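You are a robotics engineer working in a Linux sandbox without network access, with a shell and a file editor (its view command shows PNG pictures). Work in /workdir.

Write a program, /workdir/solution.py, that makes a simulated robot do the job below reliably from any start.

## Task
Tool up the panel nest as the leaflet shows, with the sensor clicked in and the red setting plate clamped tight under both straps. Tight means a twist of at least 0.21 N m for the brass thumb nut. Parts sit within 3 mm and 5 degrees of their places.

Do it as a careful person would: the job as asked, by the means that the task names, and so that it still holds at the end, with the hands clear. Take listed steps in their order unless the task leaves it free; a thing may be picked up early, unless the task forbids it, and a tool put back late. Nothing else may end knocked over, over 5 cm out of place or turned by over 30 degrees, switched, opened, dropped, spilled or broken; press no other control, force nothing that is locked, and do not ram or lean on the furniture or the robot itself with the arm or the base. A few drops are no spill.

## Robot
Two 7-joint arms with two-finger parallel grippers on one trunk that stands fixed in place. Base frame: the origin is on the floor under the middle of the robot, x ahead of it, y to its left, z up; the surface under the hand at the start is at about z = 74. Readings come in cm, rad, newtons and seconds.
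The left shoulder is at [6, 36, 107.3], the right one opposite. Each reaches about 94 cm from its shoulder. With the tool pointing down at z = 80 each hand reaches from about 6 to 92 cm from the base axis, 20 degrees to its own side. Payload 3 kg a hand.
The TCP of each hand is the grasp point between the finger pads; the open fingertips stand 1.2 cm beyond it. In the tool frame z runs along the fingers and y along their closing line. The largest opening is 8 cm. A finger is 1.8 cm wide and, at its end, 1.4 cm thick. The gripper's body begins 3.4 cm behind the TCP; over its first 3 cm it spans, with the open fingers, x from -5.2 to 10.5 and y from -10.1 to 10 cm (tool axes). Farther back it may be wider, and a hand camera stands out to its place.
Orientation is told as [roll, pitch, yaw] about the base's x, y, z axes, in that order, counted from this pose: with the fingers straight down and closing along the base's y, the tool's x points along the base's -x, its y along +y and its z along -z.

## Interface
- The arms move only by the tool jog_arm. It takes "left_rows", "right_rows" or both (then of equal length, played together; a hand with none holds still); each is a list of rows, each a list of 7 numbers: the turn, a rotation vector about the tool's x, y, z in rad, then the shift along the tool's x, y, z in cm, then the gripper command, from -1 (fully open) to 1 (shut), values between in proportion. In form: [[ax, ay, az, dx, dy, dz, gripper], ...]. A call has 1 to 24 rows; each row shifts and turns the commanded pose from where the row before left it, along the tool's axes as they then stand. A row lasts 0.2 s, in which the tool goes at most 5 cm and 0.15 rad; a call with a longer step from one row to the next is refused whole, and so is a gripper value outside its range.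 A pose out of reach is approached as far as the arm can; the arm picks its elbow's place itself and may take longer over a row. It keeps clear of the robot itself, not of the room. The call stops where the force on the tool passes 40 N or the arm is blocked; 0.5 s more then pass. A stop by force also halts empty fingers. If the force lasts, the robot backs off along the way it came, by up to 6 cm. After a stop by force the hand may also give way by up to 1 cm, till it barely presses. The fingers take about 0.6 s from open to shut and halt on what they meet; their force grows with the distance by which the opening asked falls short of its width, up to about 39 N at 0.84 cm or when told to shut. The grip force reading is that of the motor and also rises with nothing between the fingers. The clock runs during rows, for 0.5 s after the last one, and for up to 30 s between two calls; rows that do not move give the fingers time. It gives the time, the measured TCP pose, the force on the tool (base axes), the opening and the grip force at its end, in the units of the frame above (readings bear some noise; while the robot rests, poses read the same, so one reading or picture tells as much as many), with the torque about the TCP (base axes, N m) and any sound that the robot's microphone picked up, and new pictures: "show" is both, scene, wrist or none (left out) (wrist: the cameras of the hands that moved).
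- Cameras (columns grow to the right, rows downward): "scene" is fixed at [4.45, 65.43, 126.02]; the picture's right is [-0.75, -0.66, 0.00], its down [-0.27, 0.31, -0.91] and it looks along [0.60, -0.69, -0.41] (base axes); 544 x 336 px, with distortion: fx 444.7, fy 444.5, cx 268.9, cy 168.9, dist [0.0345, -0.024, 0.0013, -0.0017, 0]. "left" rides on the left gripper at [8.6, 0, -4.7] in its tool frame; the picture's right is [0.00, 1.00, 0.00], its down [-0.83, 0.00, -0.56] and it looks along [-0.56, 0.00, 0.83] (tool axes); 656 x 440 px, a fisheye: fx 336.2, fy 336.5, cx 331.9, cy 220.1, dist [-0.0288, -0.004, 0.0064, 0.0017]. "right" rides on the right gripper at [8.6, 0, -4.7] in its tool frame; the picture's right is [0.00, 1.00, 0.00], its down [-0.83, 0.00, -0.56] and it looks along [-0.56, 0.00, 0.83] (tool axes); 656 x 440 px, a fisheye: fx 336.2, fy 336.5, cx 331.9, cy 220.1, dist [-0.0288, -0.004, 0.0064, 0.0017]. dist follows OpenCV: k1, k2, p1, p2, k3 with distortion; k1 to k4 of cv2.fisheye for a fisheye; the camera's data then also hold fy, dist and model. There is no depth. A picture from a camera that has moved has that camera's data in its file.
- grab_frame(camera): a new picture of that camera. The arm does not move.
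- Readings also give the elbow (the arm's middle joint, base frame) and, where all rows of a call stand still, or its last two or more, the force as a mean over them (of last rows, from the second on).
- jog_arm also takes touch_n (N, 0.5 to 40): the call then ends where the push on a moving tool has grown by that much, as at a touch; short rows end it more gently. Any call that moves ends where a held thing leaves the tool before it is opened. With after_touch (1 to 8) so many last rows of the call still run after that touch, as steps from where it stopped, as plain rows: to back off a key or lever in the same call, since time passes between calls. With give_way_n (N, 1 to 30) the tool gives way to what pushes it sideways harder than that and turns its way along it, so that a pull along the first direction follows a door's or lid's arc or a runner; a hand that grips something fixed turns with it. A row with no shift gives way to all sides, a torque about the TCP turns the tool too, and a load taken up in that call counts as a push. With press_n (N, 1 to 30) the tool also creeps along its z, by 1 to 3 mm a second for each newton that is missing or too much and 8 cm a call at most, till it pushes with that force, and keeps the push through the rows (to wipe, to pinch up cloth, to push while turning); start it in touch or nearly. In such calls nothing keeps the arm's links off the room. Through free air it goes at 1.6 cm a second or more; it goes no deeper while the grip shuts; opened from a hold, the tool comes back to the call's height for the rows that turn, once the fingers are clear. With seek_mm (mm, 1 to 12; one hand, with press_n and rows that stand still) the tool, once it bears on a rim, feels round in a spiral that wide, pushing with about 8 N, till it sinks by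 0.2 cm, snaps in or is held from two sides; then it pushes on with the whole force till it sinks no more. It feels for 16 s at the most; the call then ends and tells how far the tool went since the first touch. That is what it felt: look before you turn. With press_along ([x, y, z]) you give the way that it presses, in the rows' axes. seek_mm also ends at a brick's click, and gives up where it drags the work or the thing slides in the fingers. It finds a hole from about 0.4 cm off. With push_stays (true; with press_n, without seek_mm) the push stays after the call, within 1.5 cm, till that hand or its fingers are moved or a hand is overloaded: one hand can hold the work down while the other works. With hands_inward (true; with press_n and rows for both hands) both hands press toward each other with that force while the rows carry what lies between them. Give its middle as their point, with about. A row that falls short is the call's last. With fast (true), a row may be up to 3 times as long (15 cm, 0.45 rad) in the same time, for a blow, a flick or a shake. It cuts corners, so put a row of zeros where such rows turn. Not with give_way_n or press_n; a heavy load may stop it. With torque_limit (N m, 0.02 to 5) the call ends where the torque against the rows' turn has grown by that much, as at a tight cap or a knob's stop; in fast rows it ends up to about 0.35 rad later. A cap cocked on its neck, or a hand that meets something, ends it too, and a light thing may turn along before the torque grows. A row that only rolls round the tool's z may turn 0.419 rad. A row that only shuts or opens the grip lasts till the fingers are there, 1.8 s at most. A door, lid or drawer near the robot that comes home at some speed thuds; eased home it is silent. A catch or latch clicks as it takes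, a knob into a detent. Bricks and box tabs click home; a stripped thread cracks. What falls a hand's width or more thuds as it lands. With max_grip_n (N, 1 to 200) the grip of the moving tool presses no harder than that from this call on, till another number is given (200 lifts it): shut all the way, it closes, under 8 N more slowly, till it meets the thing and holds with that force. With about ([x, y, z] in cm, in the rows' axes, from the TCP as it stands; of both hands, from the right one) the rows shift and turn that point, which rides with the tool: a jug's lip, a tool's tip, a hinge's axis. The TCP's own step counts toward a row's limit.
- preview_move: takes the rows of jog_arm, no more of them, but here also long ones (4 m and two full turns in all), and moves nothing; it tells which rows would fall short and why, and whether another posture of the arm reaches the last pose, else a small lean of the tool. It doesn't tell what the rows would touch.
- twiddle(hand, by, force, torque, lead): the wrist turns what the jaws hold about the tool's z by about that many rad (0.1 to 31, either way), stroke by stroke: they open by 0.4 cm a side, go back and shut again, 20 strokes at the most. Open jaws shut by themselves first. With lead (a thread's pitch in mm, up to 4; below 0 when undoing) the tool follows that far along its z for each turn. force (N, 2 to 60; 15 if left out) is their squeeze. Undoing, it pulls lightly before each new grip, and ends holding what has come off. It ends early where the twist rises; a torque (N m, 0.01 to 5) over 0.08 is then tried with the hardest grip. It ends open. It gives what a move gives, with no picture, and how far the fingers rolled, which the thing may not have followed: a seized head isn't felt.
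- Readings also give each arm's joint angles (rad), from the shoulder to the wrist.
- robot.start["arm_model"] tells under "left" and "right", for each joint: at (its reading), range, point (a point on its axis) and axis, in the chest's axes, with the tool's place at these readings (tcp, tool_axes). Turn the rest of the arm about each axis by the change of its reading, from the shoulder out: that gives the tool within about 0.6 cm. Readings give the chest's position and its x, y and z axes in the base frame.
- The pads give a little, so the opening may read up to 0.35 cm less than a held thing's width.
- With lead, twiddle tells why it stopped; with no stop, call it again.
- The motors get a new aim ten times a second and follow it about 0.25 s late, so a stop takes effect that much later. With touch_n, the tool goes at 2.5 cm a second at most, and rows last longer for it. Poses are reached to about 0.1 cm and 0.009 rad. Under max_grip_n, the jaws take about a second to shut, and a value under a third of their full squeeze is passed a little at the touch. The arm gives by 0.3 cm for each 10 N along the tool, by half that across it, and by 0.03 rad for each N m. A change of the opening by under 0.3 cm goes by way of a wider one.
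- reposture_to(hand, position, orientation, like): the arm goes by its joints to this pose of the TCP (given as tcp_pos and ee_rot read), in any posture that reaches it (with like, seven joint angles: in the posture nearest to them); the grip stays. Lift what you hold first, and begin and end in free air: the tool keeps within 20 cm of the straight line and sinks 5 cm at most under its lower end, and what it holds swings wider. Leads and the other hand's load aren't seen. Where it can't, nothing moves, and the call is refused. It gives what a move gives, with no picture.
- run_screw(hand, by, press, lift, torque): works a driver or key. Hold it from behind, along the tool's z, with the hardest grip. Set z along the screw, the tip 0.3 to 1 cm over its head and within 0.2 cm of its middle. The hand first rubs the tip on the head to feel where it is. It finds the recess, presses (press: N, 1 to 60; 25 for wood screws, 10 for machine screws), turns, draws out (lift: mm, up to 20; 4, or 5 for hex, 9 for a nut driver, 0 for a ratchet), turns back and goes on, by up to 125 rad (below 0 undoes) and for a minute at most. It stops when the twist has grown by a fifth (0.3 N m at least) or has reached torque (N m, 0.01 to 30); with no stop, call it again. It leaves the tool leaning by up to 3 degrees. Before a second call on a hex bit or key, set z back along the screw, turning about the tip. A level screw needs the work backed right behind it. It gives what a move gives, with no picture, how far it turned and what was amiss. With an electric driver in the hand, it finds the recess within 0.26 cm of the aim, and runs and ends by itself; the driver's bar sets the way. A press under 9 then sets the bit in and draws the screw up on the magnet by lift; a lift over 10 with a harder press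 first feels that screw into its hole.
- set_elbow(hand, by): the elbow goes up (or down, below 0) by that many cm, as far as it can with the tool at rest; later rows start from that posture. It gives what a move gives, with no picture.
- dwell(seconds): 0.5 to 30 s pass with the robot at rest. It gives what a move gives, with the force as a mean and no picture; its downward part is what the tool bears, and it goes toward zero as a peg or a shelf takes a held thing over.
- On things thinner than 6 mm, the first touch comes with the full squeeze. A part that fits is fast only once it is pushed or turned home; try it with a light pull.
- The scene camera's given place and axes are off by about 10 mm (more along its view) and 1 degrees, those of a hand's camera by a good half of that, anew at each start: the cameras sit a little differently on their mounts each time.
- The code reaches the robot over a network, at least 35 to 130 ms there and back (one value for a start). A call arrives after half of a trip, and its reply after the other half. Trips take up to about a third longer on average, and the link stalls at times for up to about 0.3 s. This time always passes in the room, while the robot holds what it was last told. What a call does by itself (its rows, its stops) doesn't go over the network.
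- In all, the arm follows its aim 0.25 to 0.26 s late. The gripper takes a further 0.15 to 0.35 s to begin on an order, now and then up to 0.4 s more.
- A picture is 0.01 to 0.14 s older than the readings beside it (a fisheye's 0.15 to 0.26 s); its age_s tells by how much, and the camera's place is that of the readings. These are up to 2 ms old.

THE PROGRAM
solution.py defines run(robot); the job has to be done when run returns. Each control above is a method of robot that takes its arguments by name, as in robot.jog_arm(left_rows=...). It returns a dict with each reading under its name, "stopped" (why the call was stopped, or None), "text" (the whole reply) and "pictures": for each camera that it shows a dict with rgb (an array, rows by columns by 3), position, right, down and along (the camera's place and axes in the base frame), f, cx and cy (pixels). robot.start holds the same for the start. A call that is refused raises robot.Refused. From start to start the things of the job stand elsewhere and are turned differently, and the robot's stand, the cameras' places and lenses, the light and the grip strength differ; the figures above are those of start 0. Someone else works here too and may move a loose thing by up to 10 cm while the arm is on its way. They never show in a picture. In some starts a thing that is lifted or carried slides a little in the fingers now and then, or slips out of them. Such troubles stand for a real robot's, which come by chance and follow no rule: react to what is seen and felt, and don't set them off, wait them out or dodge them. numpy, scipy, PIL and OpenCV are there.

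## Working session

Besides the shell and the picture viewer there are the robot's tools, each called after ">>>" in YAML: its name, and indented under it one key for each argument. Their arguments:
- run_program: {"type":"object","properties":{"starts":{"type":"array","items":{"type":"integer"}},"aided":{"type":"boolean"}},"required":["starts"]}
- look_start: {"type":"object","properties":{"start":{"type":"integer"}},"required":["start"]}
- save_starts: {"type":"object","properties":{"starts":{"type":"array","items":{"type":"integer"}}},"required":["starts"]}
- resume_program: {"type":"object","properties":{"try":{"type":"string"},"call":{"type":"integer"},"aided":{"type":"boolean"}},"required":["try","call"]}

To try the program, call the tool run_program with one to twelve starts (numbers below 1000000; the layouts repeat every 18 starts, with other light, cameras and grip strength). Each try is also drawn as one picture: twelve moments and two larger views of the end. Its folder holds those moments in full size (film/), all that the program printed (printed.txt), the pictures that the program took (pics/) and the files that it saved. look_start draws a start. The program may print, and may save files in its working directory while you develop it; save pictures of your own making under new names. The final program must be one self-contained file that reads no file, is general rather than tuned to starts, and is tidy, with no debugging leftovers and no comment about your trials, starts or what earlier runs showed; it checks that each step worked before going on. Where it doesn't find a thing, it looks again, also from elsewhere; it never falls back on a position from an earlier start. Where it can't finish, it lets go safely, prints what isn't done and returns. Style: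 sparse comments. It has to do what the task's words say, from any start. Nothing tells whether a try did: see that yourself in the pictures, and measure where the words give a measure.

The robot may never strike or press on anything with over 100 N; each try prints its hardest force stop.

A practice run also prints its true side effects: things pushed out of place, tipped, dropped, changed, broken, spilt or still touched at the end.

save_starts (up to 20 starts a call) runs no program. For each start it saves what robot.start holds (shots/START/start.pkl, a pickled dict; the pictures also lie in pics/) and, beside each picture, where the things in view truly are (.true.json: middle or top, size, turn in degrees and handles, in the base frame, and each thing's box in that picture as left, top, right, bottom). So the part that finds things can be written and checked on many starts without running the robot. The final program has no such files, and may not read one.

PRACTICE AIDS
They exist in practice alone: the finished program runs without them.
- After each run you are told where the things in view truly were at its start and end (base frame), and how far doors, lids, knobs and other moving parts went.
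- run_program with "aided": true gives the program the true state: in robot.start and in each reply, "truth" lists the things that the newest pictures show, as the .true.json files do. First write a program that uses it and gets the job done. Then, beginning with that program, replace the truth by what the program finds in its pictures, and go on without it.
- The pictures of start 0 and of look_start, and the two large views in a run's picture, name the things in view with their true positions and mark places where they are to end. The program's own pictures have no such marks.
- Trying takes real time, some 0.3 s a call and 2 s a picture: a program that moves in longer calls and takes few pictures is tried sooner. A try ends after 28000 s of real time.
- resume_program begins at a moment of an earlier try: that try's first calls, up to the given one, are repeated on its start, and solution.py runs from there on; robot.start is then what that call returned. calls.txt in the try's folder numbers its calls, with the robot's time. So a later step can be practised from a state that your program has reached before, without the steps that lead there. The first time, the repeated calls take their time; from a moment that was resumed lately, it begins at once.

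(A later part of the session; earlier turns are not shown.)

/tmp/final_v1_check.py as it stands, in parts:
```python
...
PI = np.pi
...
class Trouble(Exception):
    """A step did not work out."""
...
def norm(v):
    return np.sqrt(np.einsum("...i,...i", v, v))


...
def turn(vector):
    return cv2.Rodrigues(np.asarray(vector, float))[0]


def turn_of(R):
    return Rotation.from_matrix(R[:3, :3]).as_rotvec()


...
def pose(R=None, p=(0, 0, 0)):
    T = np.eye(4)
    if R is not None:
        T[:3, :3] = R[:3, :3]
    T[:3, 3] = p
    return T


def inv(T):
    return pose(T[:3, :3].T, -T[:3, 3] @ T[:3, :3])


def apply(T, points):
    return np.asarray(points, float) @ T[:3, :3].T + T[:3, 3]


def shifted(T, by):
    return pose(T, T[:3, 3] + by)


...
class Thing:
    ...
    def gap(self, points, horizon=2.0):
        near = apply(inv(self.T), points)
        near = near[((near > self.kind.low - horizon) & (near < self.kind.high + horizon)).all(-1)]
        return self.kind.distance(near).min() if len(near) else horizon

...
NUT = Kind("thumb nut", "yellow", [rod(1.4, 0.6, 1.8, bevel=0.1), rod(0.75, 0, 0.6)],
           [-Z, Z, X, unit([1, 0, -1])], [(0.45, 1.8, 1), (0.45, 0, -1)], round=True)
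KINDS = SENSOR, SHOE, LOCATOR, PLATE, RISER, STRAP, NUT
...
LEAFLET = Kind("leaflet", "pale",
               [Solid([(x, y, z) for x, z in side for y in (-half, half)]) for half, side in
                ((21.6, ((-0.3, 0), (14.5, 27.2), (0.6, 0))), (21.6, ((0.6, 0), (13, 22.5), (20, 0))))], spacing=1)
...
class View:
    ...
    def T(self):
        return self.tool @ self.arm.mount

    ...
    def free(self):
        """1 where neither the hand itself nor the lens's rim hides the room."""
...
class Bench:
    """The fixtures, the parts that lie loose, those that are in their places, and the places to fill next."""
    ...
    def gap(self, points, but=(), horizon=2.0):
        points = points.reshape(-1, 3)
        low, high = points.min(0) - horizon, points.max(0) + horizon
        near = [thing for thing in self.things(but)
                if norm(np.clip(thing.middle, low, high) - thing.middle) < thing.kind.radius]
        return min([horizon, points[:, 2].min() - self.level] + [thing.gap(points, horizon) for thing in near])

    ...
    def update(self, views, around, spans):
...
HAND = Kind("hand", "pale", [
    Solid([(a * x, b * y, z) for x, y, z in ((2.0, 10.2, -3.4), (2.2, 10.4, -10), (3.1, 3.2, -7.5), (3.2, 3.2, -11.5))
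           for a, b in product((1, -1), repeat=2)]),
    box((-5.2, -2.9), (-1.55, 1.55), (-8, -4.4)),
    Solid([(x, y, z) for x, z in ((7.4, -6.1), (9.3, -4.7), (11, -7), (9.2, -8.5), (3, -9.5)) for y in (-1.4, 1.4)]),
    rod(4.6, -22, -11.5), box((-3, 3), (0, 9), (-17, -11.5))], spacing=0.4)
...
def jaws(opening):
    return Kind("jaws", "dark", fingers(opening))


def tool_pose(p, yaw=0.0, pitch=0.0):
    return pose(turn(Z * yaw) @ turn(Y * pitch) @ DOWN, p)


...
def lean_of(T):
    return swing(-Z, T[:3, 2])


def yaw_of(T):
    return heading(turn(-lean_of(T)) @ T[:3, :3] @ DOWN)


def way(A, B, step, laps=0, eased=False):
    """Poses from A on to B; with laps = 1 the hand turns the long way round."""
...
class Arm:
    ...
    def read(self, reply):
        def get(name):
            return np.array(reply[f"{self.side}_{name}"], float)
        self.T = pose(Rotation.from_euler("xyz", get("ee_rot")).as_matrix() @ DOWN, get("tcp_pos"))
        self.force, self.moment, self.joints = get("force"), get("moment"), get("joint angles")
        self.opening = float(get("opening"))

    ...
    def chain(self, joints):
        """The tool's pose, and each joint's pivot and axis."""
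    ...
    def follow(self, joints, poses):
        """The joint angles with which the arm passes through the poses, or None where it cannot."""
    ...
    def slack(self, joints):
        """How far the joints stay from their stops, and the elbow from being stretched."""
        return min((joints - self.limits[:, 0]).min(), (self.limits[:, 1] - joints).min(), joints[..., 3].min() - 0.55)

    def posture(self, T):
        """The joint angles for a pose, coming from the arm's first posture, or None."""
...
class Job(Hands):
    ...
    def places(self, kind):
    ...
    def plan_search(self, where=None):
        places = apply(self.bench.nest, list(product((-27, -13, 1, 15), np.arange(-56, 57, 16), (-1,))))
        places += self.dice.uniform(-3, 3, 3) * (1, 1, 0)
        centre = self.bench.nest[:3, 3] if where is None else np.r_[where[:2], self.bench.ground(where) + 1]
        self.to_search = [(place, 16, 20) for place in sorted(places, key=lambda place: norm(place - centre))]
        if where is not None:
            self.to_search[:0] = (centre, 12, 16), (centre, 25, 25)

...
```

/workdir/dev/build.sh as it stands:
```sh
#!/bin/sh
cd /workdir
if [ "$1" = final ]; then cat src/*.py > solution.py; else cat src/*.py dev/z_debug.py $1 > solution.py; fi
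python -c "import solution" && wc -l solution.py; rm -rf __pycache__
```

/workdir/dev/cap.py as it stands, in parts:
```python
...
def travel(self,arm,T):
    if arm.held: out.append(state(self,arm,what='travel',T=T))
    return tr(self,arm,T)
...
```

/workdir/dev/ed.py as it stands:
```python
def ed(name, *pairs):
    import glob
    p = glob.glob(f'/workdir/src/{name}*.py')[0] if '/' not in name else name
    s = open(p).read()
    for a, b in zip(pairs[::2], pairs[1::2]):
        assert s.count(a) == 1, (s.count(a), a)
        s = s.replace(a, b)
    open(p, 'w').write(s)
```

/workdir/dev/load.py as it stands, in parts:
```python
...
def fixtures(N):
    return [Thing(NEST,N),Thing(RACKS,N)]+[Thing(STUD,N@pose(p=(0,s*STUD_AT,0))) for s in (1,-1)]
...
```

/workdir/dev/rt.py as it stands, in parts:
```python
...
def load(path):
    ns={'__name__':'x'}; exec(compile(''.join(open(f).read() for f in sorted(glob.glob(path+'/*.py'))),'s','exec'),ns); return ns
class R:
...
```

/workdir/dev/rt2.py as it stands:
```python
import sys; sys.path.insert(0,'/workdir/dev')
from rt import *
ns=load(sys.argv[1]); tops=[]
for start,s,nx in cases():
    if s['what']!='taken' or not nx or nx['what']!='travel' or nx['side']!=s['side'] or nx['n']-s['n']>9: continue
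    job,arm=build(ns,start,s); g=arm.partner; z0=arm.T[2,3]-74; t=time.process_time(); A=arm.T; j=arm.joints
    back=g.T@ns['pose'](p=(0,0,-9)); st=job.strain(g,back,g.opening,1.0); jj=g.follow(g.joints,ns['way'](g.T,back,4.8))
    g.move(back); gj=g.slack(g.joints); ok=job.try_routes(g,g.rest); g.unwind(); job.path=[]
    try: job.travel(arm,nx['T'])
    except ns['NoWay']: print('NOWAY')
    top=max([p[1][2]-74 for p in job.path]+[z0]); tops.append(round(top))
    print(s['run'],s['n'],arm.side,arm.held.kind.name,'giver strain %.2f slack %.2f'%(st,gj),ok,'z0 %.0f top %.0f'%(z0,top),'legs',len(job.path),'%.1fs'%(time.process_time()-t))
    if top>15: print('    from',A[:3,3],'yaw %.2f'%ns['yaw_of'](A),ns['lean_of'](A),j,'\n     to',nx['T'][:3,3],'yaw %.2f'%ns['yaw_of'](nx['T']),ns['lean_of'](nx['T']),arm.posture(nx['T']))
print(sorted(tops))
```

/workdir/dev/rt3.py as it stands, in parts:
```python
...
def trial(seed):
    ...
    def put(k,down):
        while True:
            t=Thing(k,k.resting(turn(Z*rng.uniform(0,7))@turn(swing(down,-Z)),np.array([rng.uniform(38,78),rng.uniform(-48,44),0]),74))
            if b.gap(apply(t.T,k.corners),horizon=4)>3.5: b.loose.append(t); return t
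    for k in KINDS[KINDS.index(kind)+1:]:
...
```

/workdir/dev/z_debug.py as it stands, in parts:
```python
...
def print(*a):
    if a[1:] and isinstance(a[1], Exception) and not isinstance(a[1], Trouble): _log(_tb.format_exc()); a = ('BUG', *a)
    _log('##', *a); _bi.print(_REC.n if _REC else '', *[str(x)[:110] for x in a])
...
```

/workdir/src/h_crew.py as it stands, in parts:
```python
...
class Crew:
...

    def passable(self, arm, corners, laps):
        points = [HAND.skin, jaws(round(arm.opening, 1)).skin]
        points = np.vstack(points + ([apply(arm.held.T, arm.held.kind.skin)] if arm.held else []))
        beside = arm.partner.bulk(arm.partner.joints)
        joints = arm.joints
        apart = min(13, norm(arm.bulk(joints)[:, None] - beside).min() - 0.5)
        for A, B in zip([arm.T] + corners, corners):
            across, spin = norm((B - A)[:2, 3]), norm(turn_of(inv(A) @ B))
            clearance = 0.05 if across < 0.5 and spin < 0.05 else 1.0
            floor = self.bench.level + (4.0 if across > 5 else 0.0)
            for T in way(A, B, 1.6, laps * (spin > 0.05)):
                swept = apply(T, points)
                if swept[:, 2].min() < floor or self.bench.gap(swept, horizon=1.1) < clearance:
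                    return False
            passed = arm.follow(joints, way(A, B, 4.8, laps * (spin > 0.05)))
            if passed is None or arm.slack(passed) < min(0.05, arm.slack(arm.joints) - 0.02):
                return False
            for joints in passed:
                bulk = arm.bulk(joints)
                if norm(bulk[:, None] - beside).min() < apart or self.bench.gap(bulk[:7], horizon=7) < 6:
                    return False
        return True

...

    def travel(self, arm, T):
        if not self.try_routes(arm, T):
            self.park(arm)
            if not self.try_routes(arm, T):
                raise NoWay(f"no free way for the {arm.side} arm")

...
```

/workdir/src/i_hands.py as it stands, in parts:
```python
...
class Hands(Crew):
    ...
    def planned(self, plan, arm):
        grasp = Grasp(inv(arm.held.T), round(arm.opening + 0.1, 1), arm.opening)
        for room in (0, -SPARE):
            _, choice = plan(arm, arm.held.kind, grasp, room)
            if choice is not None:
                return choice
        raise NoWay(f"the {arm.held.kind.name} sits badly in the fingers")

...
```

```bash
cd /workdir && sed -i 's/if b.gap(apply(t.T,k.corners),horizon=4)>3.5:/if min(o.gap(apply(t.T,k.corners),4) for o in b.things())>3.5:/' dev/rt3.py; export OMP_NUM_THREADS=1 OPENBLAS_NUM_THREADS=1; timeout 400 python dev/rt3.py src 'range(48)'; cat /tmp/cap.log
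```

```text
0 thumb nut [38.66 26.82 75.05] tilt 180 {'r': 24, 'l': 14} ['seat'] 15s
1 thumb nut [ 75.95 -19.31  75.4 ] tilt 90 {'r': 11, 'l': 11} ['seat'] 7s
2 lifter shoe [75.09 24.18 74.85] tilt 90 {'l': 10, 'r': 7} ['seat'] 5s
3 lifter shoe [ 51.31 -29.86  74.85] tilt 90 {'r': 10, 'l': 7} ['seat'] 5s
4 sensor [47.66 40.61 74.8 ] tilt 90 {'l': 10, 'r': 7} ['seat'] 6s
5 corner locator [ 50.66 -34.29  75.93] tilt 90 {'r': 11} ['seat'] 2s
6 corner locator [ 44.03 -24.82  75.03] tilt 90 {'r': 12, 'l': 9} ['seat'] 3s
7 clamp riser [39.43 -0.63 75.  ] tilt 90 {'r': 11} ['seat'] 2s
8 thumb nut [ 57.16 -25.8   75.4 ] tilt 90 {'r': 10} ['seat'] 1s
9 thumb nut [38.23 28.42 75.05] tilt 180 {'r': 24, 'l': 14} ['seat'] 16s
10 lifter shoe [41.77 -4.41 74.85] tilt 90 {'r': 10, 'l': 7} ['seat'] 6s
11 lifter shoe [43.99  9.6  74.85] tilt 90 {'l': 10, 'r': 7} ['seat'] 6s
12 sensor [75.53 -3.94 74.5 ] tilt 180 {'r': 11, 'l': 11} ['seat'] 33s
13 corner locator [42.99  7.62 75.03] tilt 90 {'r': 12, 'l': 7} ['seat'] 10s
14 corner locator [ 45.65 -31.08  75.46] tilt 90 {'l': 9} ['seat'] 7s
15 clamp riser [ 73.98 -39.82  75.  ] tilt 90 {'r': 10} ['seat'] 4s
16 thumb nut [ 70.1  -31.    75.05] tilt 180 {'r': 13, 'l': 14} ['seat'] 10s
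17 thumb nut [ 52.72 -28.23  75.05] tilt 180 {'r': 13, 'l': 14} ['seat'] 10s
18 lifter shoe [42.08 21.58 74.6 ] tilt 180 {'l': 14, 'r': 7} ['seat'] 49s
19 lifter shoe [72.89 28.52 74.85] tilt 90 {'l': 10, 'r': 7} ['seat'] 6s
20 sensor [ 39.24 -30.92  74.5 ] tilt 180 {'l': 24, 'r': 9} ['seat'] 100s
21 corner locator [41.07  6.42 75.03] tilt 90 {'l': 12, 'r': 7} ['seat'] 3s
22 corner locator [44.82 42.32 75.03] tilt 90 {'l': 12, 'r': 7} ['seat'] 3s
23 clamp riser [71.88 38.54 75.  ] tilt 90 {'l': 7} ['lay'] 8s
24 thumb nut [ 72.96 -40.05  75.05] tilt 180 {'r': 13, 'l': 14} ['seat'] 9s
25 thumb nut [ 52.72 -47.81  75.05] tilt 180 {'r': 19, 'l': 10} ['seat'] 9s
26 lifter shoe [ 46.63 -47.18  74.6 ] tilt 180 {'r': 10, 'l': 14} ['seat'] 32s
014_start14 966 966 32
014_start10 885 885 28
014_start17 1161 1161 35
014_start20 846 846 29
014_start3 789 789 24
014_start8 756 756 24
```

```bash
cd /workdir && cat > dev/rt4.py <<'E'
import sys; sys.path.insert(0,'/workdir/dev')
from rt import *
ns=load(sys.argv[1]); globals().update({k:v for k,v in ns.items() if not k.startswith('__') and k not in ('R','load')})
start=pickle.load(open('shots/1025/start.pkl','rb')); st=pickle.load(open('runs/020_start1025/st.pkl','rb'))
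for fwd in (0,15):
    r=R(); r.start=start; job=Job(r); nest=pose(p=(60,-5,76)); b=job.bench=Bench(nest); b.fixtures.append(Thing(LEAFLET,nest@pose(p=(22,0,-2))))
    for k in KINDS[:-1]: b.placed+=job.places(k)
    b.placed+=job.places(NUT)[:1]; b.wanted=job.places(NUT)[1:]
    for a in job.arms: a.read(st)
    a=job.arms[0]; a.held=Thing(NUT,pose(turn(X*PI),(0,0,1.9)))
    def move(T,step=4.8,laps=0,**k):
        a.joints,a.T=a.follow(a.joints,way(a.T,T,4.8,laps))[-1],T; print('  ->',T[:3,3],round(yaw_of(T),2),lean_of(T),a.joints,laps)
    a.move=move; a.unwind=lambda:(setattr(a,'T',a.rest),setattr(a,'joints',a.posture(a.rest)),print('unwind'))
    move(a.T@pose(p=Z*fwd)); print(a.limits.T)
    c=job.planned(job.seating,a); T=shifted(c[0],2.1*Z)@inv(a.held.T); print('goal',T[:3,3],yaw_of(T),a.posture(T))
    job.travel(a,T)
E
python dev/rt4.py src; python dev/rt2.py src | tail -32; python dev/rt.py src | cut -c1-260
```

```text
  -> [42.12 16.5  87.  ] 2.62 [-1.57  0.    0.  ] [-0.05  0.44  0.01  2.55  1.53  1.57  1.2 ] 0
[[-2.86 -1.73 -2.86  0.1  -2.86 -0.58 -3.65]
 [ 2.86  1.73  2.86  3.04  2.86  3.12  2.08]]
goal [ 60.  -14.5  83.9] 2.617993877990628 [ 0.59  0.88  0.22  1.35 -0.21  0.93 -2.81]
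  -> [ 42.  50. 102.] 0.0 [ 0.   0.2 -0. ] [-0.18 -0.32 -0.15  2.52 -0.12  1.14 -0.26] 0
  -> [ 60.  -14.5  83.9] 2.62 [ 0. -0.  0.] [ 0.5   0.9   0.34  1.35 -0.33  0.95 -2.75] 1
  -> [42.09  1.5  87.04] 2.62 [-1.57  0.    0.  ] [0.15 0.48 0.23 2.48 1.89 1.41 1.2 ] 0
[[-2.86 -1.73 -2.86  0.1  -2.86 -0.58 -3.65]
 [ 2.86  1.73  2.86  3.04  2.86  3.12  2.08]]
goal [ 60.  -14.5  83.9] 2.617993877990628 [ 0.59  0.88  0.22  1.35 -0.21  0.93 -2.81]
  -> [ 42.  50. 102.] 0.0 [ 0.   0.2 -0. ] [-0.2  -0.32 -0.14  2.52 -0.12  1.14 -0.26] 0
  -> [ 60.  -14.5  83.9] 2.62 [ 0. -0.  0.] [ 0.5   0.91  0.35  1.35 -0.34  0.95 -2.74] 1
013_start17 217 left lifter shoe giver strain 0.01 slack 0.28 True z0 10 top 10 legs 2 0.1s
013_start17 386 left lifter shoe giver strain 0.11 slack 0.35 True z0 11 top 11 legs 2 0.2s
013_start17 443 right lifter shoe giver strain 0.00 slack 0.45 True z0 10 top 14 legs 3 0.1s
013_start17 618 left corner locator giver strain 0.09 slack 0.25 True z0 11 top 11 legs 2 0.1s
013_start17 710 right corner locator giver strain 0.13 slack 0.33 True z0 10 top 10 legs 2 0.2s
014_start10 234 right lifter shoe giver strain 0.02 slack 0.52 True z0 10 top 11 legs 3 0.2s
014_start10 287 right lifter shoe giver strain 0.04 slack 0.52 True z0 10 top 28 legs 3 1.3s
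    from [42.15 -1.33 83.95] yaw -2.10 [ 1.57 -0.02  0.  ] [ 0.39  0.56 -0.01  2.44  1.96  1.52  0.65] 
     to [57.93  6.48 79.83] yaw -2.09 [ 0.01 -0.    0.  ] [ 0.56  0.75  0.13  1.72 -0.14  0.68 -3.42]
014_start10 430 right corner locator giver strain 0.15 slack 0.22 True z0 11 top 28 legs 3 0.7s
    from [42.35 -1.37 84.58] yaw 1.56 [ 0.78 -0.    0.  ] [ 2.54 -0.86 -1.86  2.54  0.84 -0.14 -2.05] 
     to [65.06  4.26 79.76] yaw -3.14 [ 0. -0.  0.] [ 0.51  0.87  0.11  1.49 -0.12  0.79 -2.48]
014_start14 220 left lifter shoe giver strain 0.00 slack 0.42 True z0 11 top 11 legs 2 0.2s
014_start14 321 right lifter shoe giver strain 0.00 slack 0.62 True z0 11 top 11 legs 2 0.1s
014_start14 510 right corner locator giver strain 0.03 slack 0.30 True z0 14 top 28 legs 3 0.5s
    from [41.71 -1.51 88.15] yaw 1.57 [ 1.27 -0.01  0.  ] [ 2.17 -1.46 -1.79  2.63  0.66 -0.13 -2.34] 
     to [ 65.1  -20.74  80.12] yaw 0.00 [-0.  0.  0.] [ 0.12  0.6   0.13  1.98 -0.14  0.57  0.34]
014_start17 197 right lifter shoe giver strain 0.00 slack 0.47 True z0 10 top 11 legs 3 0.1s
014_start17 270 left lifter shoe giver strain 0.00 slack 0.55 True z0 11 top 11 legs 2 0.1s
014_start17 552 right corner locator giver strain 0.02 slack 0.39 True z0 14 top 14 legs 2 0.2s
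014_start17 902 right strap clamp giver strain 0.00 slack 0.48 True z0 11 top 11 legs 1 0.1s
014_start17 1049 left thumb nut giver strain 0.00 slack 0.47 True z0 13 top 19 legs 3 0.3s
    from [42.    1.56 86.83] yaw -0.26 [-1.58 -0.01  0.  ] [ 0.46  0.48 -0.08  2.48  1.97  1.54 -1.65] 
     to [ 60.   -14.5   83.51] yaw -0.26 [ 0.  0. -0.] [ 0.62  0.89  0.18  1.35 -0.18  0.92  0.58]
014_start20 93 left sensor giver strain 0.00 slack 0.59 True z0 11 top 11 legs 2 0.2s
014_start20 245 right lifter shoe giver strain 0.00 slack 0.59 True z0 11 top 11 legs 2 0.1s
014_start20 471 left corner locator giver strain 0.00 slack 0.52 True z0 10 top 10 legs 2 0.2s
014_start3 244 right corner locator giver strain 0.17 slack 0.33 True z0 10 top 10 legs 2 0.1s
014_start3 402 right corner locator giver strain 0.00 slack 0.35 True z0 11 top 11 legs 2 0.1s
014_start8 230 left lifter shoe giver strain 0.00 slack 0.51 True z0 11 top 11 legs 2 0.1s
014_start8 562 right strap clamp giver strain 0.00 slack 0.71 True z0 11 top 11 legs 1 0.0s
[10, 10, 10, 10, 10, 11, 11, 11, 11, 11, 11, 11, 11, 11, 11, 11, 11, 11, 11, 14, 14, 14, 19, 28, 28, 28]
013_start12 363 left corner locator from [79.39 40.91 80.13] yaw 1.35 [ 0.01  0.17 -0.  ] [ 0.04  1.07 -0.16  1.07  0.13  1.19  1.23] 
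     to [55.77  6.39 80.  ] yaw -1.57 [ 0.39  0.   -0.  ] [ 0.35  0.65  0.28  1.88 -0.61  0.96 -0.54] top 19 0.3s [(array([79.39, 40.91, 92.98]), np.int64(0)), (array([55.77,  6.39, 92.98]), np.int64(0)), (array([55.77,  6.39, 80.  ]), np.int64(0))]
013_start17 370 right lifter shoe from [37.63 35.58 80.56] yaw -0.04 [-0.01 -0.2   0.  ] [ 1.03  1.09  0.25  1.08 -0.5   0.96  1.47] 
     to [42.03 -1.4  83.8 ] yaw -1.39 [ 1.32 -0.08  0.  ] [ 0.43  0.42  0.04  2.49  2.03  1.2  -0.04] top 28 0.3s [(array([ 42., -50., 102.]), np.int64(0)), (array([42.03, -1.4 , 83.8 ]), np.int64(0))]
013_start17 418 left lifter shoe from [63.19 -6.31 82.64] yaw -0.02 [ 0.  0. -0.] [ 1.03  0.89 -0.5   1.49  0.49  0.9   0.36] 
     to [42.    1.4  87.07] yaw -1.56 [-1.57  0.    0.  ] [ 0.17  0.48  0.2   2.47  1.9   1.42 -2.98] top 19 0.3s [(array([63.19, -6.31, 92.94]), np.int64(0)), (array([42.  ,  1.4 , 92.94]), np.int64(0)), (array([42.  ,  1.4 , 87.07]), np.int64(0))]
014_start10 434 right corner locator from [ 42.37 -12.16  95.19] yaw 1.57 [ 0.78 -0.    0.  ] [ 1.63 -0.51 -1.22  2.75  0.78  0.35 -1.9 ] 
     to [65.06  4.26 79.76] yaw -3.14 [ 0. -0.  0.] [ 0.51  0.87  0.11  1.49 -0.12  0.79 -2.48] top 28 0.3s [(array([ 42.37, -12.16, 102.  ]), np.int64(0)), (array([ 65.06,   4.26, 102.  ]), np.int64(0)), (array([65.06,  4.26, 79.76]), np.int64(0))]
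014_start14 494 left corner locator from [45.   20.35 80.27] yaw -2.66 [ 0.27 -0.52  0.  ] [ 0.14  0.26  0.27  2.59 -1.77  0.52 -0.57] 
     to [42.56 -0.19 85.96] yaw -1.57 [-1.27  0.    0.  ] [ 0.78  0.37 -0.27  2.47  2.01  1.22 -2.8 ] top 19 0.3s [(array([45.  , 20.35, 93.02]), np.int64(0)), (array([42.56, -0.19, 93.02]), np.int64(0)), (array([42.56, -0.19, 85.96]), np.int64(0))]
014_start14 513 right corner locator from [ 41.64 -15.79  92.29] yaw 1.57 [ 1.27 -0.01  0.  ] [ 1.64 -1.06 -1.68  2.79  0.65  0.37 -2.26] 
     to [ 65.1  -20.74  80.12] yaw 0.00 [-0.  0.  0.] [ 0.12  0.6   0.13  1.98 -0.14  0.57  0.34] top 28 0.4s [(array([ 41.64, -15.79, 102.02]), np.int64(0)), (array([ 65.1 , -20.74, 102.02]), np.int64(0)), (array([ 65.1 , -20.74,  80.12]), np.int64(0))]
014_start14 858 right thumb nut from [ 49.4  -48.15  79.79] yaw -2.80 [ 0.2  -0.56  0.  ] [ 0.21  0.35 -0.45  2.51  2.04  0.48  0.66] 
     to [ 60.03 -24.48  83.58] yaw -2.62 [-0.1   0.17  0.  ] [ 0.06  0.46  0.16  2.06 -0.18  0.81 -3.31] top 28 1.1s [(array([ 42., -50., 102.]), np.int64(0)), (array([ 60.03, -24.48,  83.58]), np.int64(1))]
014_start17 1052 left thumb nut from [41.99 16.66 87.08] yaw -0.26 [-1.57 -0.    0.  ] [ 0.29  0.45 -0.31  2.56  1.6   1.7  -1.68] 
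     to [ 60.   -14.5   83.51] yaw -0.26 [ 0.  0. -0.] [ 0.62  0.89  0.18  1.35 -0.18  0.92  0.58] top 19 0.1s [(array([41.99, 16.66, 93.  ]), np.int64(0)), (array([ 60. , -14.5,  93. ]), np.int64(0)), (array([ 60.  , -14.5 ,  83.51]), np.int64(0))]
```

```bash
cd /workdir && python - <<'E'
s=open('src/h_crew.py').read()
a=s.index('    def passable(self, arm, corners, laps):'); b=s.index('    def travel(self, arm, T):')
s=s[:a]+'''    def passage(self, arm, joints, A, B, laps):
        """The joint angles after going straight from A to B, or None where that way is not free."""
        points = [HAND.skin, jaws(round(arm.opening, 1)).skin]
        points = np.vstack(points + ([apply(arm.held.T, arm.held.kind.skin)] if arm.held else []))
        across, spin = norm((B - A)[:2, 3]), norm(turn_of(inv(A) @ B))
        if laps and spin < 0.05:
            return None
        clearance = 0.05 if across < 0.5 and spin < 0.05 else 1.0
        floor = self.bench.level + (4.0 if across > 5 else 0.0)
        for T in way(A, B, 1.6, laps):
            swept = apply(T, points)
            if swept[:, 2].min() < floor or self.bench.gap(swept, horizon=1.1) < clearance:
                return None
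        passed = arm.follow(joints, way(A, B, 4.8, laps))
        if passed is None or arm.slack(passed) < min(0.05, arm.slack(arm.joints) - 0.02):
            return None
        beside = arm.partner.bulk(arm.partner.joints)
        apart = min(13, norm(arm.bulk(arm.joints)[:, None] - beside).min() - 0.5)
        for bulk in map(arm.bulk, passed):
            if norm(bulk[:, None] - beside).min() < apart or self.bench.gap(bulk[:7], horizon=7) < 6:
                return None
        return passed[-1]

    def routes(self, arm, T):
        """Corners of the ways to a pose, the lowest first: straight, or up, across and down, also by a detour."""
        def arch(height):
            return [shifted(P, Z * max(0, self.bench.level + height - P[2, 3])) for P in (arm.T, T)] + [T]

        def detours(height, top):
            A, B, _ = arch(height)
            return [[A, tool_pose((46, arm.outward * 22, self.bench.level + top), yaw), B, T]
                    for yaw in (0, -PI / 2, PI / 2)]

        low = [[T], *map(arch, (7, 9, 11, 14))] + detours(14, 14) * bool(arm.held)
        return low + [arch(19), arch(28)] + detours(14, 24) + detours(19, 24) + detours(28, 24)

    def legs(self, arm, route):
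        """(corner, laps) for each leg of the route, or None where one of them is not free."""
        joints, legs = arm.joints, []
        for A, B in zip([arm.T] + route, route):
            if not np.allclose(A, B):
                ends = ((self.passage(arm, joints, A, B, laps), laps) for laps in (0, 1))
                joints, laps = next((end for end in ends if end[0] is not None), (None, 0))
                if joints is None:
                    return None
                legs.append((B, laps))
        return legs

    def try_routes(self, arm, T):
        """Goes to the pose by the first free route; tells whether there was one."""
        for route in self.routes(arm, T):
            legs = self.legs(arm, route)
            if legs is not None:
                for corner, laps in legs:
                    arm.move(corner, laps=laps)
                return True
        return False

'''+s[b:]
open('src/h_crew.py','w').write(s)
E
grep -n passable src/*; export OMP_NUM_THREADS=1 OPENBLAS_NUM_THREADS=1; python dev/rt4.py src; python dev/rt2.py src | tail -1; python dev/rt.py src | cut -c1-200; timeout 400 python dev/rt3.py src '[0,9,25,16,17,24,32,33,40,41]' v | cut -c1-150
```

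```text
  -> [42.12 16.5  87.  ] 2.62 [-1.57  0.    0.  ] [-0.05  0.44  0.01  2.55  1.53  1.57  1.2 ] 0
[[-2.86 -1.73 -2.86  0.1  -2.86 -0.58 -3.65]
 [ 2.86  1.73  2.86  3.04  2.86  3.12  2.08]]
goal [ 60.  -14.5  83.9] 2.617993877990628 [ 0.59  0.88  0.22  1.35 -0.21  0.93 -2.81]
  -> [42.12 16.5  88.  ] 2.62 [-1.57  0.    0.  ] [-0.05  0.41  0.02  2.57  1.53  1.57  1.22] 0
  -> [46. 22. 88.] 0.0 [ 0. -0.  0.] [ 0.21  0.01  0.13  2.65 -0.    0.48  0.34] 0
  -> [ 60.  -14.5  88. ] 2.62 [ 0. -0.  0.] [ 0.32  0.92  0.61  1.33 -0.55  1.06 -2.65] 1
  -> [ 60.  -14.5  83.9] 2.62 [ 0. -0.  0.] [ 0.34  0.98  0.59  1.33 -0.58  1.01 -2.64] 0
  -> [42.09  1.5  87.04] 2.62 [-1.57  0.    0.  ] [0.15 0.48 0.23 2.48 1.89 1.41 1.2 ] 0
[[-2.86 -1.73 -2.86  0.1  -2.86 -0.58 -3.65]
 [ 2.86  1.73  2.86  3.04  2.86  3.12  2.08]]
goal [ 60.  -14.5  83.9] 2.617993877990628 [ 0.59  0.88  0.22  1.35 -0.21  0.93 -2.81]
  -> [42.09  1.5  88.  ] 2.62 [-1.57  0.    0.  ] [0.14 0.45 0.23 2.48 1.89 1.41 1.22] 0
  -> [46. 22. 88.] 0.0 [ 0. -0.  0.] [ 0.26  0.01  0.08  2.65 -0.    0.48  0.34] 0
  -> [ 60.  -14.5  88. ] 2.62 [ 0. -0.  0.] [ 0.35  0.91  0.58  1.33 -0.52  1.05 -2.66] 1
  -> [ 60.  -14.5  83.9] 2.62 [ 0. -0.  0.] [ 0.36  0.97  0.55  1.33 -0.54  1.   -2.65] 0
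[10, 10, 10, 10, 10, 11, 11, 11, 11, 11, 11, 11, 11, 11, 11, 11, 11, 11, 11, 14, 14, 14, 14, 14, 14, 28]
013_start17 370 right lifter shoe from [37.63 35.58 80.56] yaw -0.04 [-0.01 -0.2   0.  ] [ 1.03  1.09  0.25  1.08 -0.5   0.96  1.47] 
     to [42.03 -1.4  83.8 ] yaw -1.39 [ 1.32 -0.08  0.  ] [ 0.43  0.42  0.04  2.49  2.03  1.2  -0.04] top 28 0.3s [(array([ 42., -50., 102.]), 0), (array([42.03, -1.4 , 83.8 ]), 0)]
013_start17 418 left lifter shoe from [63.19 -6.31 82.64] yaw -0.02 [ 0.  0. -0.] [ 1.03  0.89 -0.5   1.49  0.49  0.9   0.36] 
     to [42.    1.4  87.07] yaw -1.56 [-1.57  0.    0.  ] [ 0.17  0.48  0.2   2.47  1.9   1.42 -2.98] top 19 0.5s [(array([63.19, -6.31, 92.94]), 0), (array([42.  ,  1.4 , 92.94]), 0), (array([42.  , 
0 thumb nut [38.66 26.82 75.05] tilt 180 {'r': 14, 'l': 14} ['seat'] 16s
    r [38.66 26.82 79.49] 0.03 [ 0. -0.  0.] [ 0.82  0.89  0.34  1.51 -0.37  0.81  1.27]
    r [38.66 26.82 88.  ] 0.03 [ 0. -0.  0.] [ 0.78  0.74  0.38  1.54 -0.32  0.93  1.24]
    r [ 46. -22.  88.] 0.0 [ 0. -0.  0.] [ 0.06 -0.    0.28  2.66  0.    0.48  0.34]
    r [42.    0.31 88.  ] -1.83 [ 1.57  0.   -0.  ] [-0.01  0.49  0.42  2.46  1.9   1.31  0.41]
    r [42.    0.31 87.  ] -1.83 [ 1.57  0.   -0.  ] [-0.01  0.53  0.42  2.45  1.89  1.31  0.39]
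    l [42.    1.54 88.  ] 0.0 [-1.57 -0.    0.  ] [ 0.55  0.44 -0.17  2.5   1.98  1.55 -1.35]
    l [60.  -9.5 88. ] -0.0 [ 0. -0.  0.] [ 1.12  0.78 -0.53  1.53  0.45  0.96  0.45]
    l [60.   -9.5  83.54] -0.0 [ 0. -0.  0.] [ 1.1   0.85 -0.5   1.53  0.48  0.89  0.44]
9 thumb nut [38.23 28.42 75.05] tilt 180 {'r': 14, 'l': 14} ['seat'] 15s
    r [38.23 28.42 79.49] -0.07 [ 0. -0.  0.] [ 0.84  0.93  0.34  1.44 -0.37  0.84  1.37]
    r [38.23 28.42 88.  ] -0.07 [ 0. -0.  0.] [ 0.81  0.78  0.38  1.47 -0.32  0.96  1.35]
    r [ 46. -22.  88.] 0.0 [ 0. -0.  0.] [ 0.04 -0.    0.3   2.66  0.    0.48  0.34]
    r [42.    0.31 88.  ] -2.09 [ 1.57  0.   -0.  ] [-0.03  0.5   0.44  2.46  1.89  1.3   0.67]
    r [42.    0.31 87.  ] -2.09 [ 1.57  0.   -0.  ] [-0.03  0.53  0.44  2.45  1.89  1.3   0.65]
    l [42.    1.54 88.  ] 0.26 [-1.57 -0.    0.  ] [ 0.53  0.44 -0.14  2.5   1.97  1.54 -1.1 ]
    l [60.   4.5 88. ] 0.26 [ 0. -0.  0.] [ 1.03  0.55 -0.54  1.92  0.39  0.78  0.54]
    l [60.    4.5  83.54] 0.26 [ 0. -0.  0.] [ 1.    0.63 -0.49  1.92  0.44  0.71  0.51]
25 thumb nut [ 52.72 -47.81  75.05] tilt 180 {'r': 19, 'l': 10} ['seat'] 9s
    r [ 52.72 -47.81  79.49] -0.05 [ 0. -0.  0.] [-0.15  0.37 -0.09  2.45  0.1   0.33 -0.27]
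    r [ 52.72 -47.81  93.  ] -0.05 [ 0. -0.  0.] [-0.11  0.02 -0.14  2.45  0.    0.67 -0.19]
    r [42.    0.31 93.  ] -0.0 [ 1.57 -0.    0.  ] [ 0.25  0.3   0.18  2.53  1.96  1.39 -1.29]
    r [42.    0.31 87.  ] -0.0 [ 1.57 -0.    0.  ] [ 0.25  0.49  0.17  2.46  1.95  1.42 -1.41]
    l [60.    4.5  83.54] 1.05 [ 0. -0.  0.] [ 0.97  0.62 -0.46  1.91  0.41  0.7   1.31]
16 thumb nut [ 70.1  -31.    75.05] tilt 180 {'r': 13, 'l': 14} ['seat'] 9s
    r [ 70.1  -31.    79.49] 0.05 [ 0. -0.  0.] [ 0.06  0.68  0.02  1.84 -0.02  0.62  0.04]
    r [ 70.1 -31.   81. ] 0.05 [ 0. -0.  0.] [ 0.06  0.65  0.02  1.84 -0.02  0.65  0.04]
    r [42.    0.31 87.  ] -1.83 [ 1.57  0.   -0.  ] [-0.42  0.7   0.81  2.43  1.76  1.06  0.33]
    l [42.    1.54 88.  ] 0.0 [-1.57 -0.    0.  ] [ 0.55  0.44 -0.17  2.5   1.98  1.55 -1.35]
    l [60.   4.5 88. ] -0.0 [ 0. -0.  0.] [ 1.05  0.56 -0.56  1.91  0.41  0.79  0.27]
    l [60.    4.5  83.54] -0.0 [ 0. -0.  0.] [ 1.02  0.64 -0.52  1.91  0.47  0.71  0.23]
17 thumb nut [ 52.72 -28.23  75.05] tilt 180 {'r': 13, 'l': 14} ['seat'] 9s
    r [ 52.72 -28.23  79.49] -0.02 [-0.  0.  0.] [ 0.1   0.35  0.06  2.48 -0.07  0.31  0.24]
    r [42.    0.31 87.  ] -2.36 [ 1.57 -0.    0.  ] [-0.5   0.76  0.89  2.43  1.73  0.99  0.84]
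    l [42.    1.54 88.  ] 0.52 [-1.57  0.    0.  ] [ 0.5   0.44 -0.11  2.5   1.97  1.53 -0.84]
    l [60.   9.5 88. ] 0.52 [ 0. -0.  0.] [ 0.97  0.48 -0.53  2.01  0.35  0.73  0.75]
    l [60.    9.5  83.54] 0.52 [ 0. -0.  0.] [ 0.93  0.57 -0.48  2.02  0.42  0.66  0.7 ]
24 thumb nut [ 72.96 -40.05  75.05] tilt 180 {'r': 13, 'l': 14} ['seat'] 9s
    r [ 72.96 -40.05  79.49] 0.06 [-0.  0.  0.] [-0.04  0.75 -0.03  1.71  0.03  0.68 -0.14]
    r [42.    0.31 87.  ] -2.36 [ 1.57 -0.    0.  ] [-0.3   0.63  0.7   2.44  1.81  1.15  0.87]
    l [42.    1.54 88.  ] 0.52 [-1.57  0.    0.  ] [ 0.5   0.44 -0.11  2.5   1.97  1.53 -0.84]
    l [60.   4.5 88. ] 0.52 [ 0. -0.  0.] [ 1.01  0.54 -0.51  1.92  0.37  0.78  0.81]
    l [60.    4.5  83.54] 0.52 [ 0. -0.  0.] [ 0.98  0.62 -0.47  1.92  0.42  0.7   0.78]
32 thumb nut [ 56.39 -18.83  75.05] tilt 180 {'r': 13, 'l': 14} ['seat'] 9s
    r [ 56.39 -18.83  79.49] 0.31 [-0. -0.  0.] [ 0.21  0.46  0.1   2.27 -0.12  0.41  0.1 ]
    r [ 56.39 -18.83  85.  ] 0.31 [-0. -0.  0.] [ 0.19  0.32  0.13  2.29 -0.08  0.53  0.07]
    r [42.    0.31 87.  ] -0.79 [ 1.57  0.   -0.  ] [-0.45  0.72  0.84  2.43  1.75  1.03 -0.72]
    l [42.    1.54 88.  ] -1.05 [-1.57 -0.    0.  ] [ 0.64  0.45 -0.25  2.5   2.    1.59 -2.39]
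    l [60.  -9.5 88. ] -1.05 [ 0. -0.  0.] [ 1.17  0.8  -0.6   1.52  0.51  0.97 -0.62]
    l [60.   -9.5  83.54] -1.05 [ 0. -0.  0.] [ 1.15  0.87 -0.56  1.53  0.55  0.91 -0.64]
33 thumb nut [ 58.64 -25.73  75.05] tilt 180 {'r': 19, 'l': 10} ['seat'] 9s
    r [ 58.64 -25.73  79.49] 0.11 [ 0. -0.  0.] [ 0.13  0.46  0.06  2.26 -0.07  0.42  0.13]
    r [ 58.64 -25.73  93.  ] 0.11 [ 0. -0.  0.] [ 0.1   0.16  0.09  2.27 -0.02  0.72  0.1 ]
    r [42.    0.31 93.  ] 0.26 [ 1.57 -0.    0.  ] [ 0.02  0.32  0.41  2.52  1.93  1.33 -1.58]
    r [42.    0.31 87.  ] 0.26 [ 1.57 -0.    0.  ] [ 0.04  0.52  0.37  2.45  1.9   1.33 -1.7 ]
    l [60.    9.5  83.54] 1.05 [ 0. -0.  0.] [ 0.94  0.57 -0.49  2.01  0.43  0.66  1.22]
40 thumb nut [40.39 15.53 75.4 ] tilt 90 {'l': 10} ['seat'] 1s
    l [41.17 15.78 79.77] 0.31 [-0.18  0.56  0.  ] [0.31 0.37 0.09 2.37 0.43 0.91 0.35]
    l [59.63  4.5  83.58] -0.0 [-0.   -0.98  0.  ] [ 1.58  1.06 -0.9   2.27  0.34 -0.44  0.87]
41 thumb nut [77.03 37.36 75.4 ] tilt 90 {'l': 10} ['seat'] 1s
    l [76.59 36.66 79.77] -2.12 [ 0.5  -0.31  0.  ] [ 0.22  0.8  -0.21  1.7  -0.82  0.52 -1.33]
    l [60.36  4.6  83.58] -2.88 [-0.25  0.95  0.  ] [ 0.05  1.22  0.56  0.96  0.09  1.83 -2.4 ]
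[10, 10, 10, 10, 13, 13, 13, 13, 14, 14, 14, 14, 14, 14, 14, 14, 19, 19]
```

```bash
cd /workdir && python - <<'E'
import json,glob,numpy as np
for s in range(18):
    seen={}
    for f in glob.glob(f'shots/{s}/pics/*.true.json'):
        d=json.load(open(f)); d=d if isinstance(d,list) else d.get('things',d)
        for t in d:
            m=t.get('middle') or t.get('top')
            if m: seen[(t.get('name'),tuple(np.round(m,1)))]=min(np.linalg.norm(np.array(m)-(6,y,107.3)) for y in (36,-36))
    print(s,len(seen),[(k[0],tuple(map(float,k[1][:2])),round(float(v))) for k,v in seen.items() if v>83])
E
python - <<'E'
import sys,pickle,numpy as np
sys.path.insert(0,'/workdir/dev')
from rt import *
ns=load('/workdir/src'); r=R(); r.start=pickle.load(open('/workdir/shots/1013/start.pkl','rb')); a=ns['Job'](r).arms[1]
from scipy.optimize import minimize
for lo in (0.1,0.45,0.55,0.67):
    b=[tuple(l) for l in a.limits]; b[3]=(lo,3)
    f=lambda j:-a.chain(j)[0][0,3]+0.5*(a.chain(j)[0][2,3]-75.2)**2+0.5*(a.chain(j)[0][1,3]+38)**2
    x=minimize(f,[0,1.5,0,0.7,0,2.5,0],bounds=b).x; T,p,_=a.chain(x); print(lo,x,T[:3,3],T[:3,2],p[3],p[5])
E
```

```text
0 0 []
1 0 []
2 0 []
3 0 []
4 0 []
5 0 []
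6 0 []
7 0 []
8 0 []
9 0 []
10 0 []
11 0 []
12 0 []
13 0 []
14 0 []
15 0 []
16 0 []
17 0 []
0.1 [-0.02  1.66 -0.03  0.47  0.    0.19  0.  ] [ 94.89 -37.98  75.56] [ 0.73 -0.03 -0.68] [ 36.74 -36.68  96.34] [ 73.71 -37.5   83.13]
0.45 [-0.02  1.66 -0.03  0.47  0.    0.19 -0.  ] [ 94.89 -37.98  75.56] [ 0.73 -0.03 -0.68] [ 36.74 -36.68  96.34] [ 73.71 -37.5   83.13]
0.55 [-0.02  1.61 -0.02  0.55  0.    0.15 -0.  ] [ 94.82 -37.98  75.56] [ 0.73 -0.02 -0.68] [ 37.2  -36.66  97.74] [ 73.65 -37.5   83.13]
0.67 [-0.01  1.55 -0.04  0.67  0.    0.1  -0.  ] [ 94.5  -37.98  75.56] [ 0.73 -0.03 -0.68] [ 37.76 -36.54  99.76] [ 73.33 -37.5   83.16]
```

```bash
cd /workdir && head -c 700 shots/5/pics/000_scene.true.json; echo; python - <<'E'
import json,glob,numpy as np
for s in range(18):
    seen={}
    for f in glob.glob(f'shots/{s}/pics/*.true.json'):
        d=json.load(open(f)); d=d if isinstance(d,list) else next(v for v in d.values() if isinstance(v,list))
        for t in d:
            m=next(v for k,v in t.items() if isinstance(v,list) and len(v)==3)
            seen[(t.get('name'),tuple(np.round(m,1)))]=min(np.linalg.norm(np.array(m)-(6,y,107.3)) for y in (36,-36))
    print(s,len(seen),[(k[0],tuple(map(float,k[1][:2])),round(float(v))) for k,v in seen.items() if v>83])
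E
```

```text
{"time_s": 0.0, "things": [{"name": "lifter shoe", "centre": [69.9, 26.1, 75.1], "size": [1.7, 1.7, 2.3], "yaw": -127.0, "tilt": 180, "foot_top_z": [74.0, 76.3], "box": [263, 105, 267, 111]}, {"name": "corner locator", "centre": [82.9, -2.2, 75.4], "size": [3.0, 3.0, 3.0], "yaw": 25.0, "tilt": 28, "foot_top_z": [73.1, 77.8], "box": [311, 138, 324, 148]}, {"name": "lifter shoe", "centre": [48.3, 4.8, 75.2], "size": [1.7, 1.7, 2.3], "yaw": 2.0, "tilt": 0, "foot_top_z": [74.0, 76.3], "box": [212, 141, 218, 148]}, {"name": "corner locator", "centre": [53.6, 18.0, 75.4], "size": [3.0, 3.0, 3.0], "yaw": -84.0, "tilt": 28, "foot_top_z": [73.1, 77.8], "box": [223, 117, 232, 127]}, {"name": "lifter s
0 16 [('corner locator', (88.9, 22.6), 90), ('lifter shoe', (81.1, 7.6), 86), ('clamp riser', (77.3, -6.8), 84)]
1 16 [('setting plate', (84.1, -34.2), 84)]
2 16 [('lifter shoe', (85.0, 29.3), 86)]
3 16 []
4 16 [('corner locator', (77.1, 7.4), 83), ('strap clamp', (84.2, -41.0), 85)]
5 16 [('corner locator', (82.9, -2.2), 90), ('lifter shoe', (84.0, 8.7), 89), ('corner locator', (80.9, 1.4), 88), ('corner locator', (81.6, -11.2), 86), ('strap clamp', (91.6, -38.3), 92), ('gloss sensor', (83.3, 27.3), 84), ('brass thumb nut', (81.1, -59.9), 85)]
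6 16 [('corner locator', (74.5, 0.2), 84), ('clamp riser', (88.7, -33.6), 89), ('brass thumb nut', (86.8, -42.6), 87)]
7 16 [('corner locator', (82.8, 14.6), 86), ('clamp riser', (82.6, -42.9), 83), ('gloss sensor', (78.9, 6.0), 85)]
8 16 [('brass thumb nut', (88.8, -30.3), 89)]
9 16 [('lifter shoe', (76.8, -0.6), 85), ('corner locator', (84.1, 25.1), 85)]
10 16 []
11 16 [('lifter shoe', (87.7, 38.9), 88), ('lifter shoe', (80.3, 7.7), 86), ('corner locator', (80.0, -0.5), 88), ('corner locator', (84.9, -4.3), 91), ('gloss sensor', (83.8, 26.9), 85), ('brass thumb nut', (92.1, -33.6), 92)]
12 16 []
13 16 [('lifter shoe', (89.7, 31.5), 90), ('strap clamp', (90.1, -24.1), 91), ('gloss sensor', (80.2, 7.3), 86), ('brass thumb nut', (84.1, -32.6), 85)]
14 16 [('corner locator', (81.1, 16.7), 84)]
15 16 []
16 16 [('gloss sensor', (79.7, 8.2), 85)]
17 16 [('clamp riser', (74.4, 0.2), 84)]
```

```bash
cd /workdir && python - <<'E'
import sys; sys.path.insert(0,'dev')
from ed import ed
ed('j_job','''            self.plan_search()
            raise Trouble(f"no loose {kind.name} was found")''','''            self.plan_search()
            self.setbacks += 3
            raise Trouble(f"no loose {kind.name} was found")''')
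E
dev/build.sh
```

```text
1833 solution.py
```

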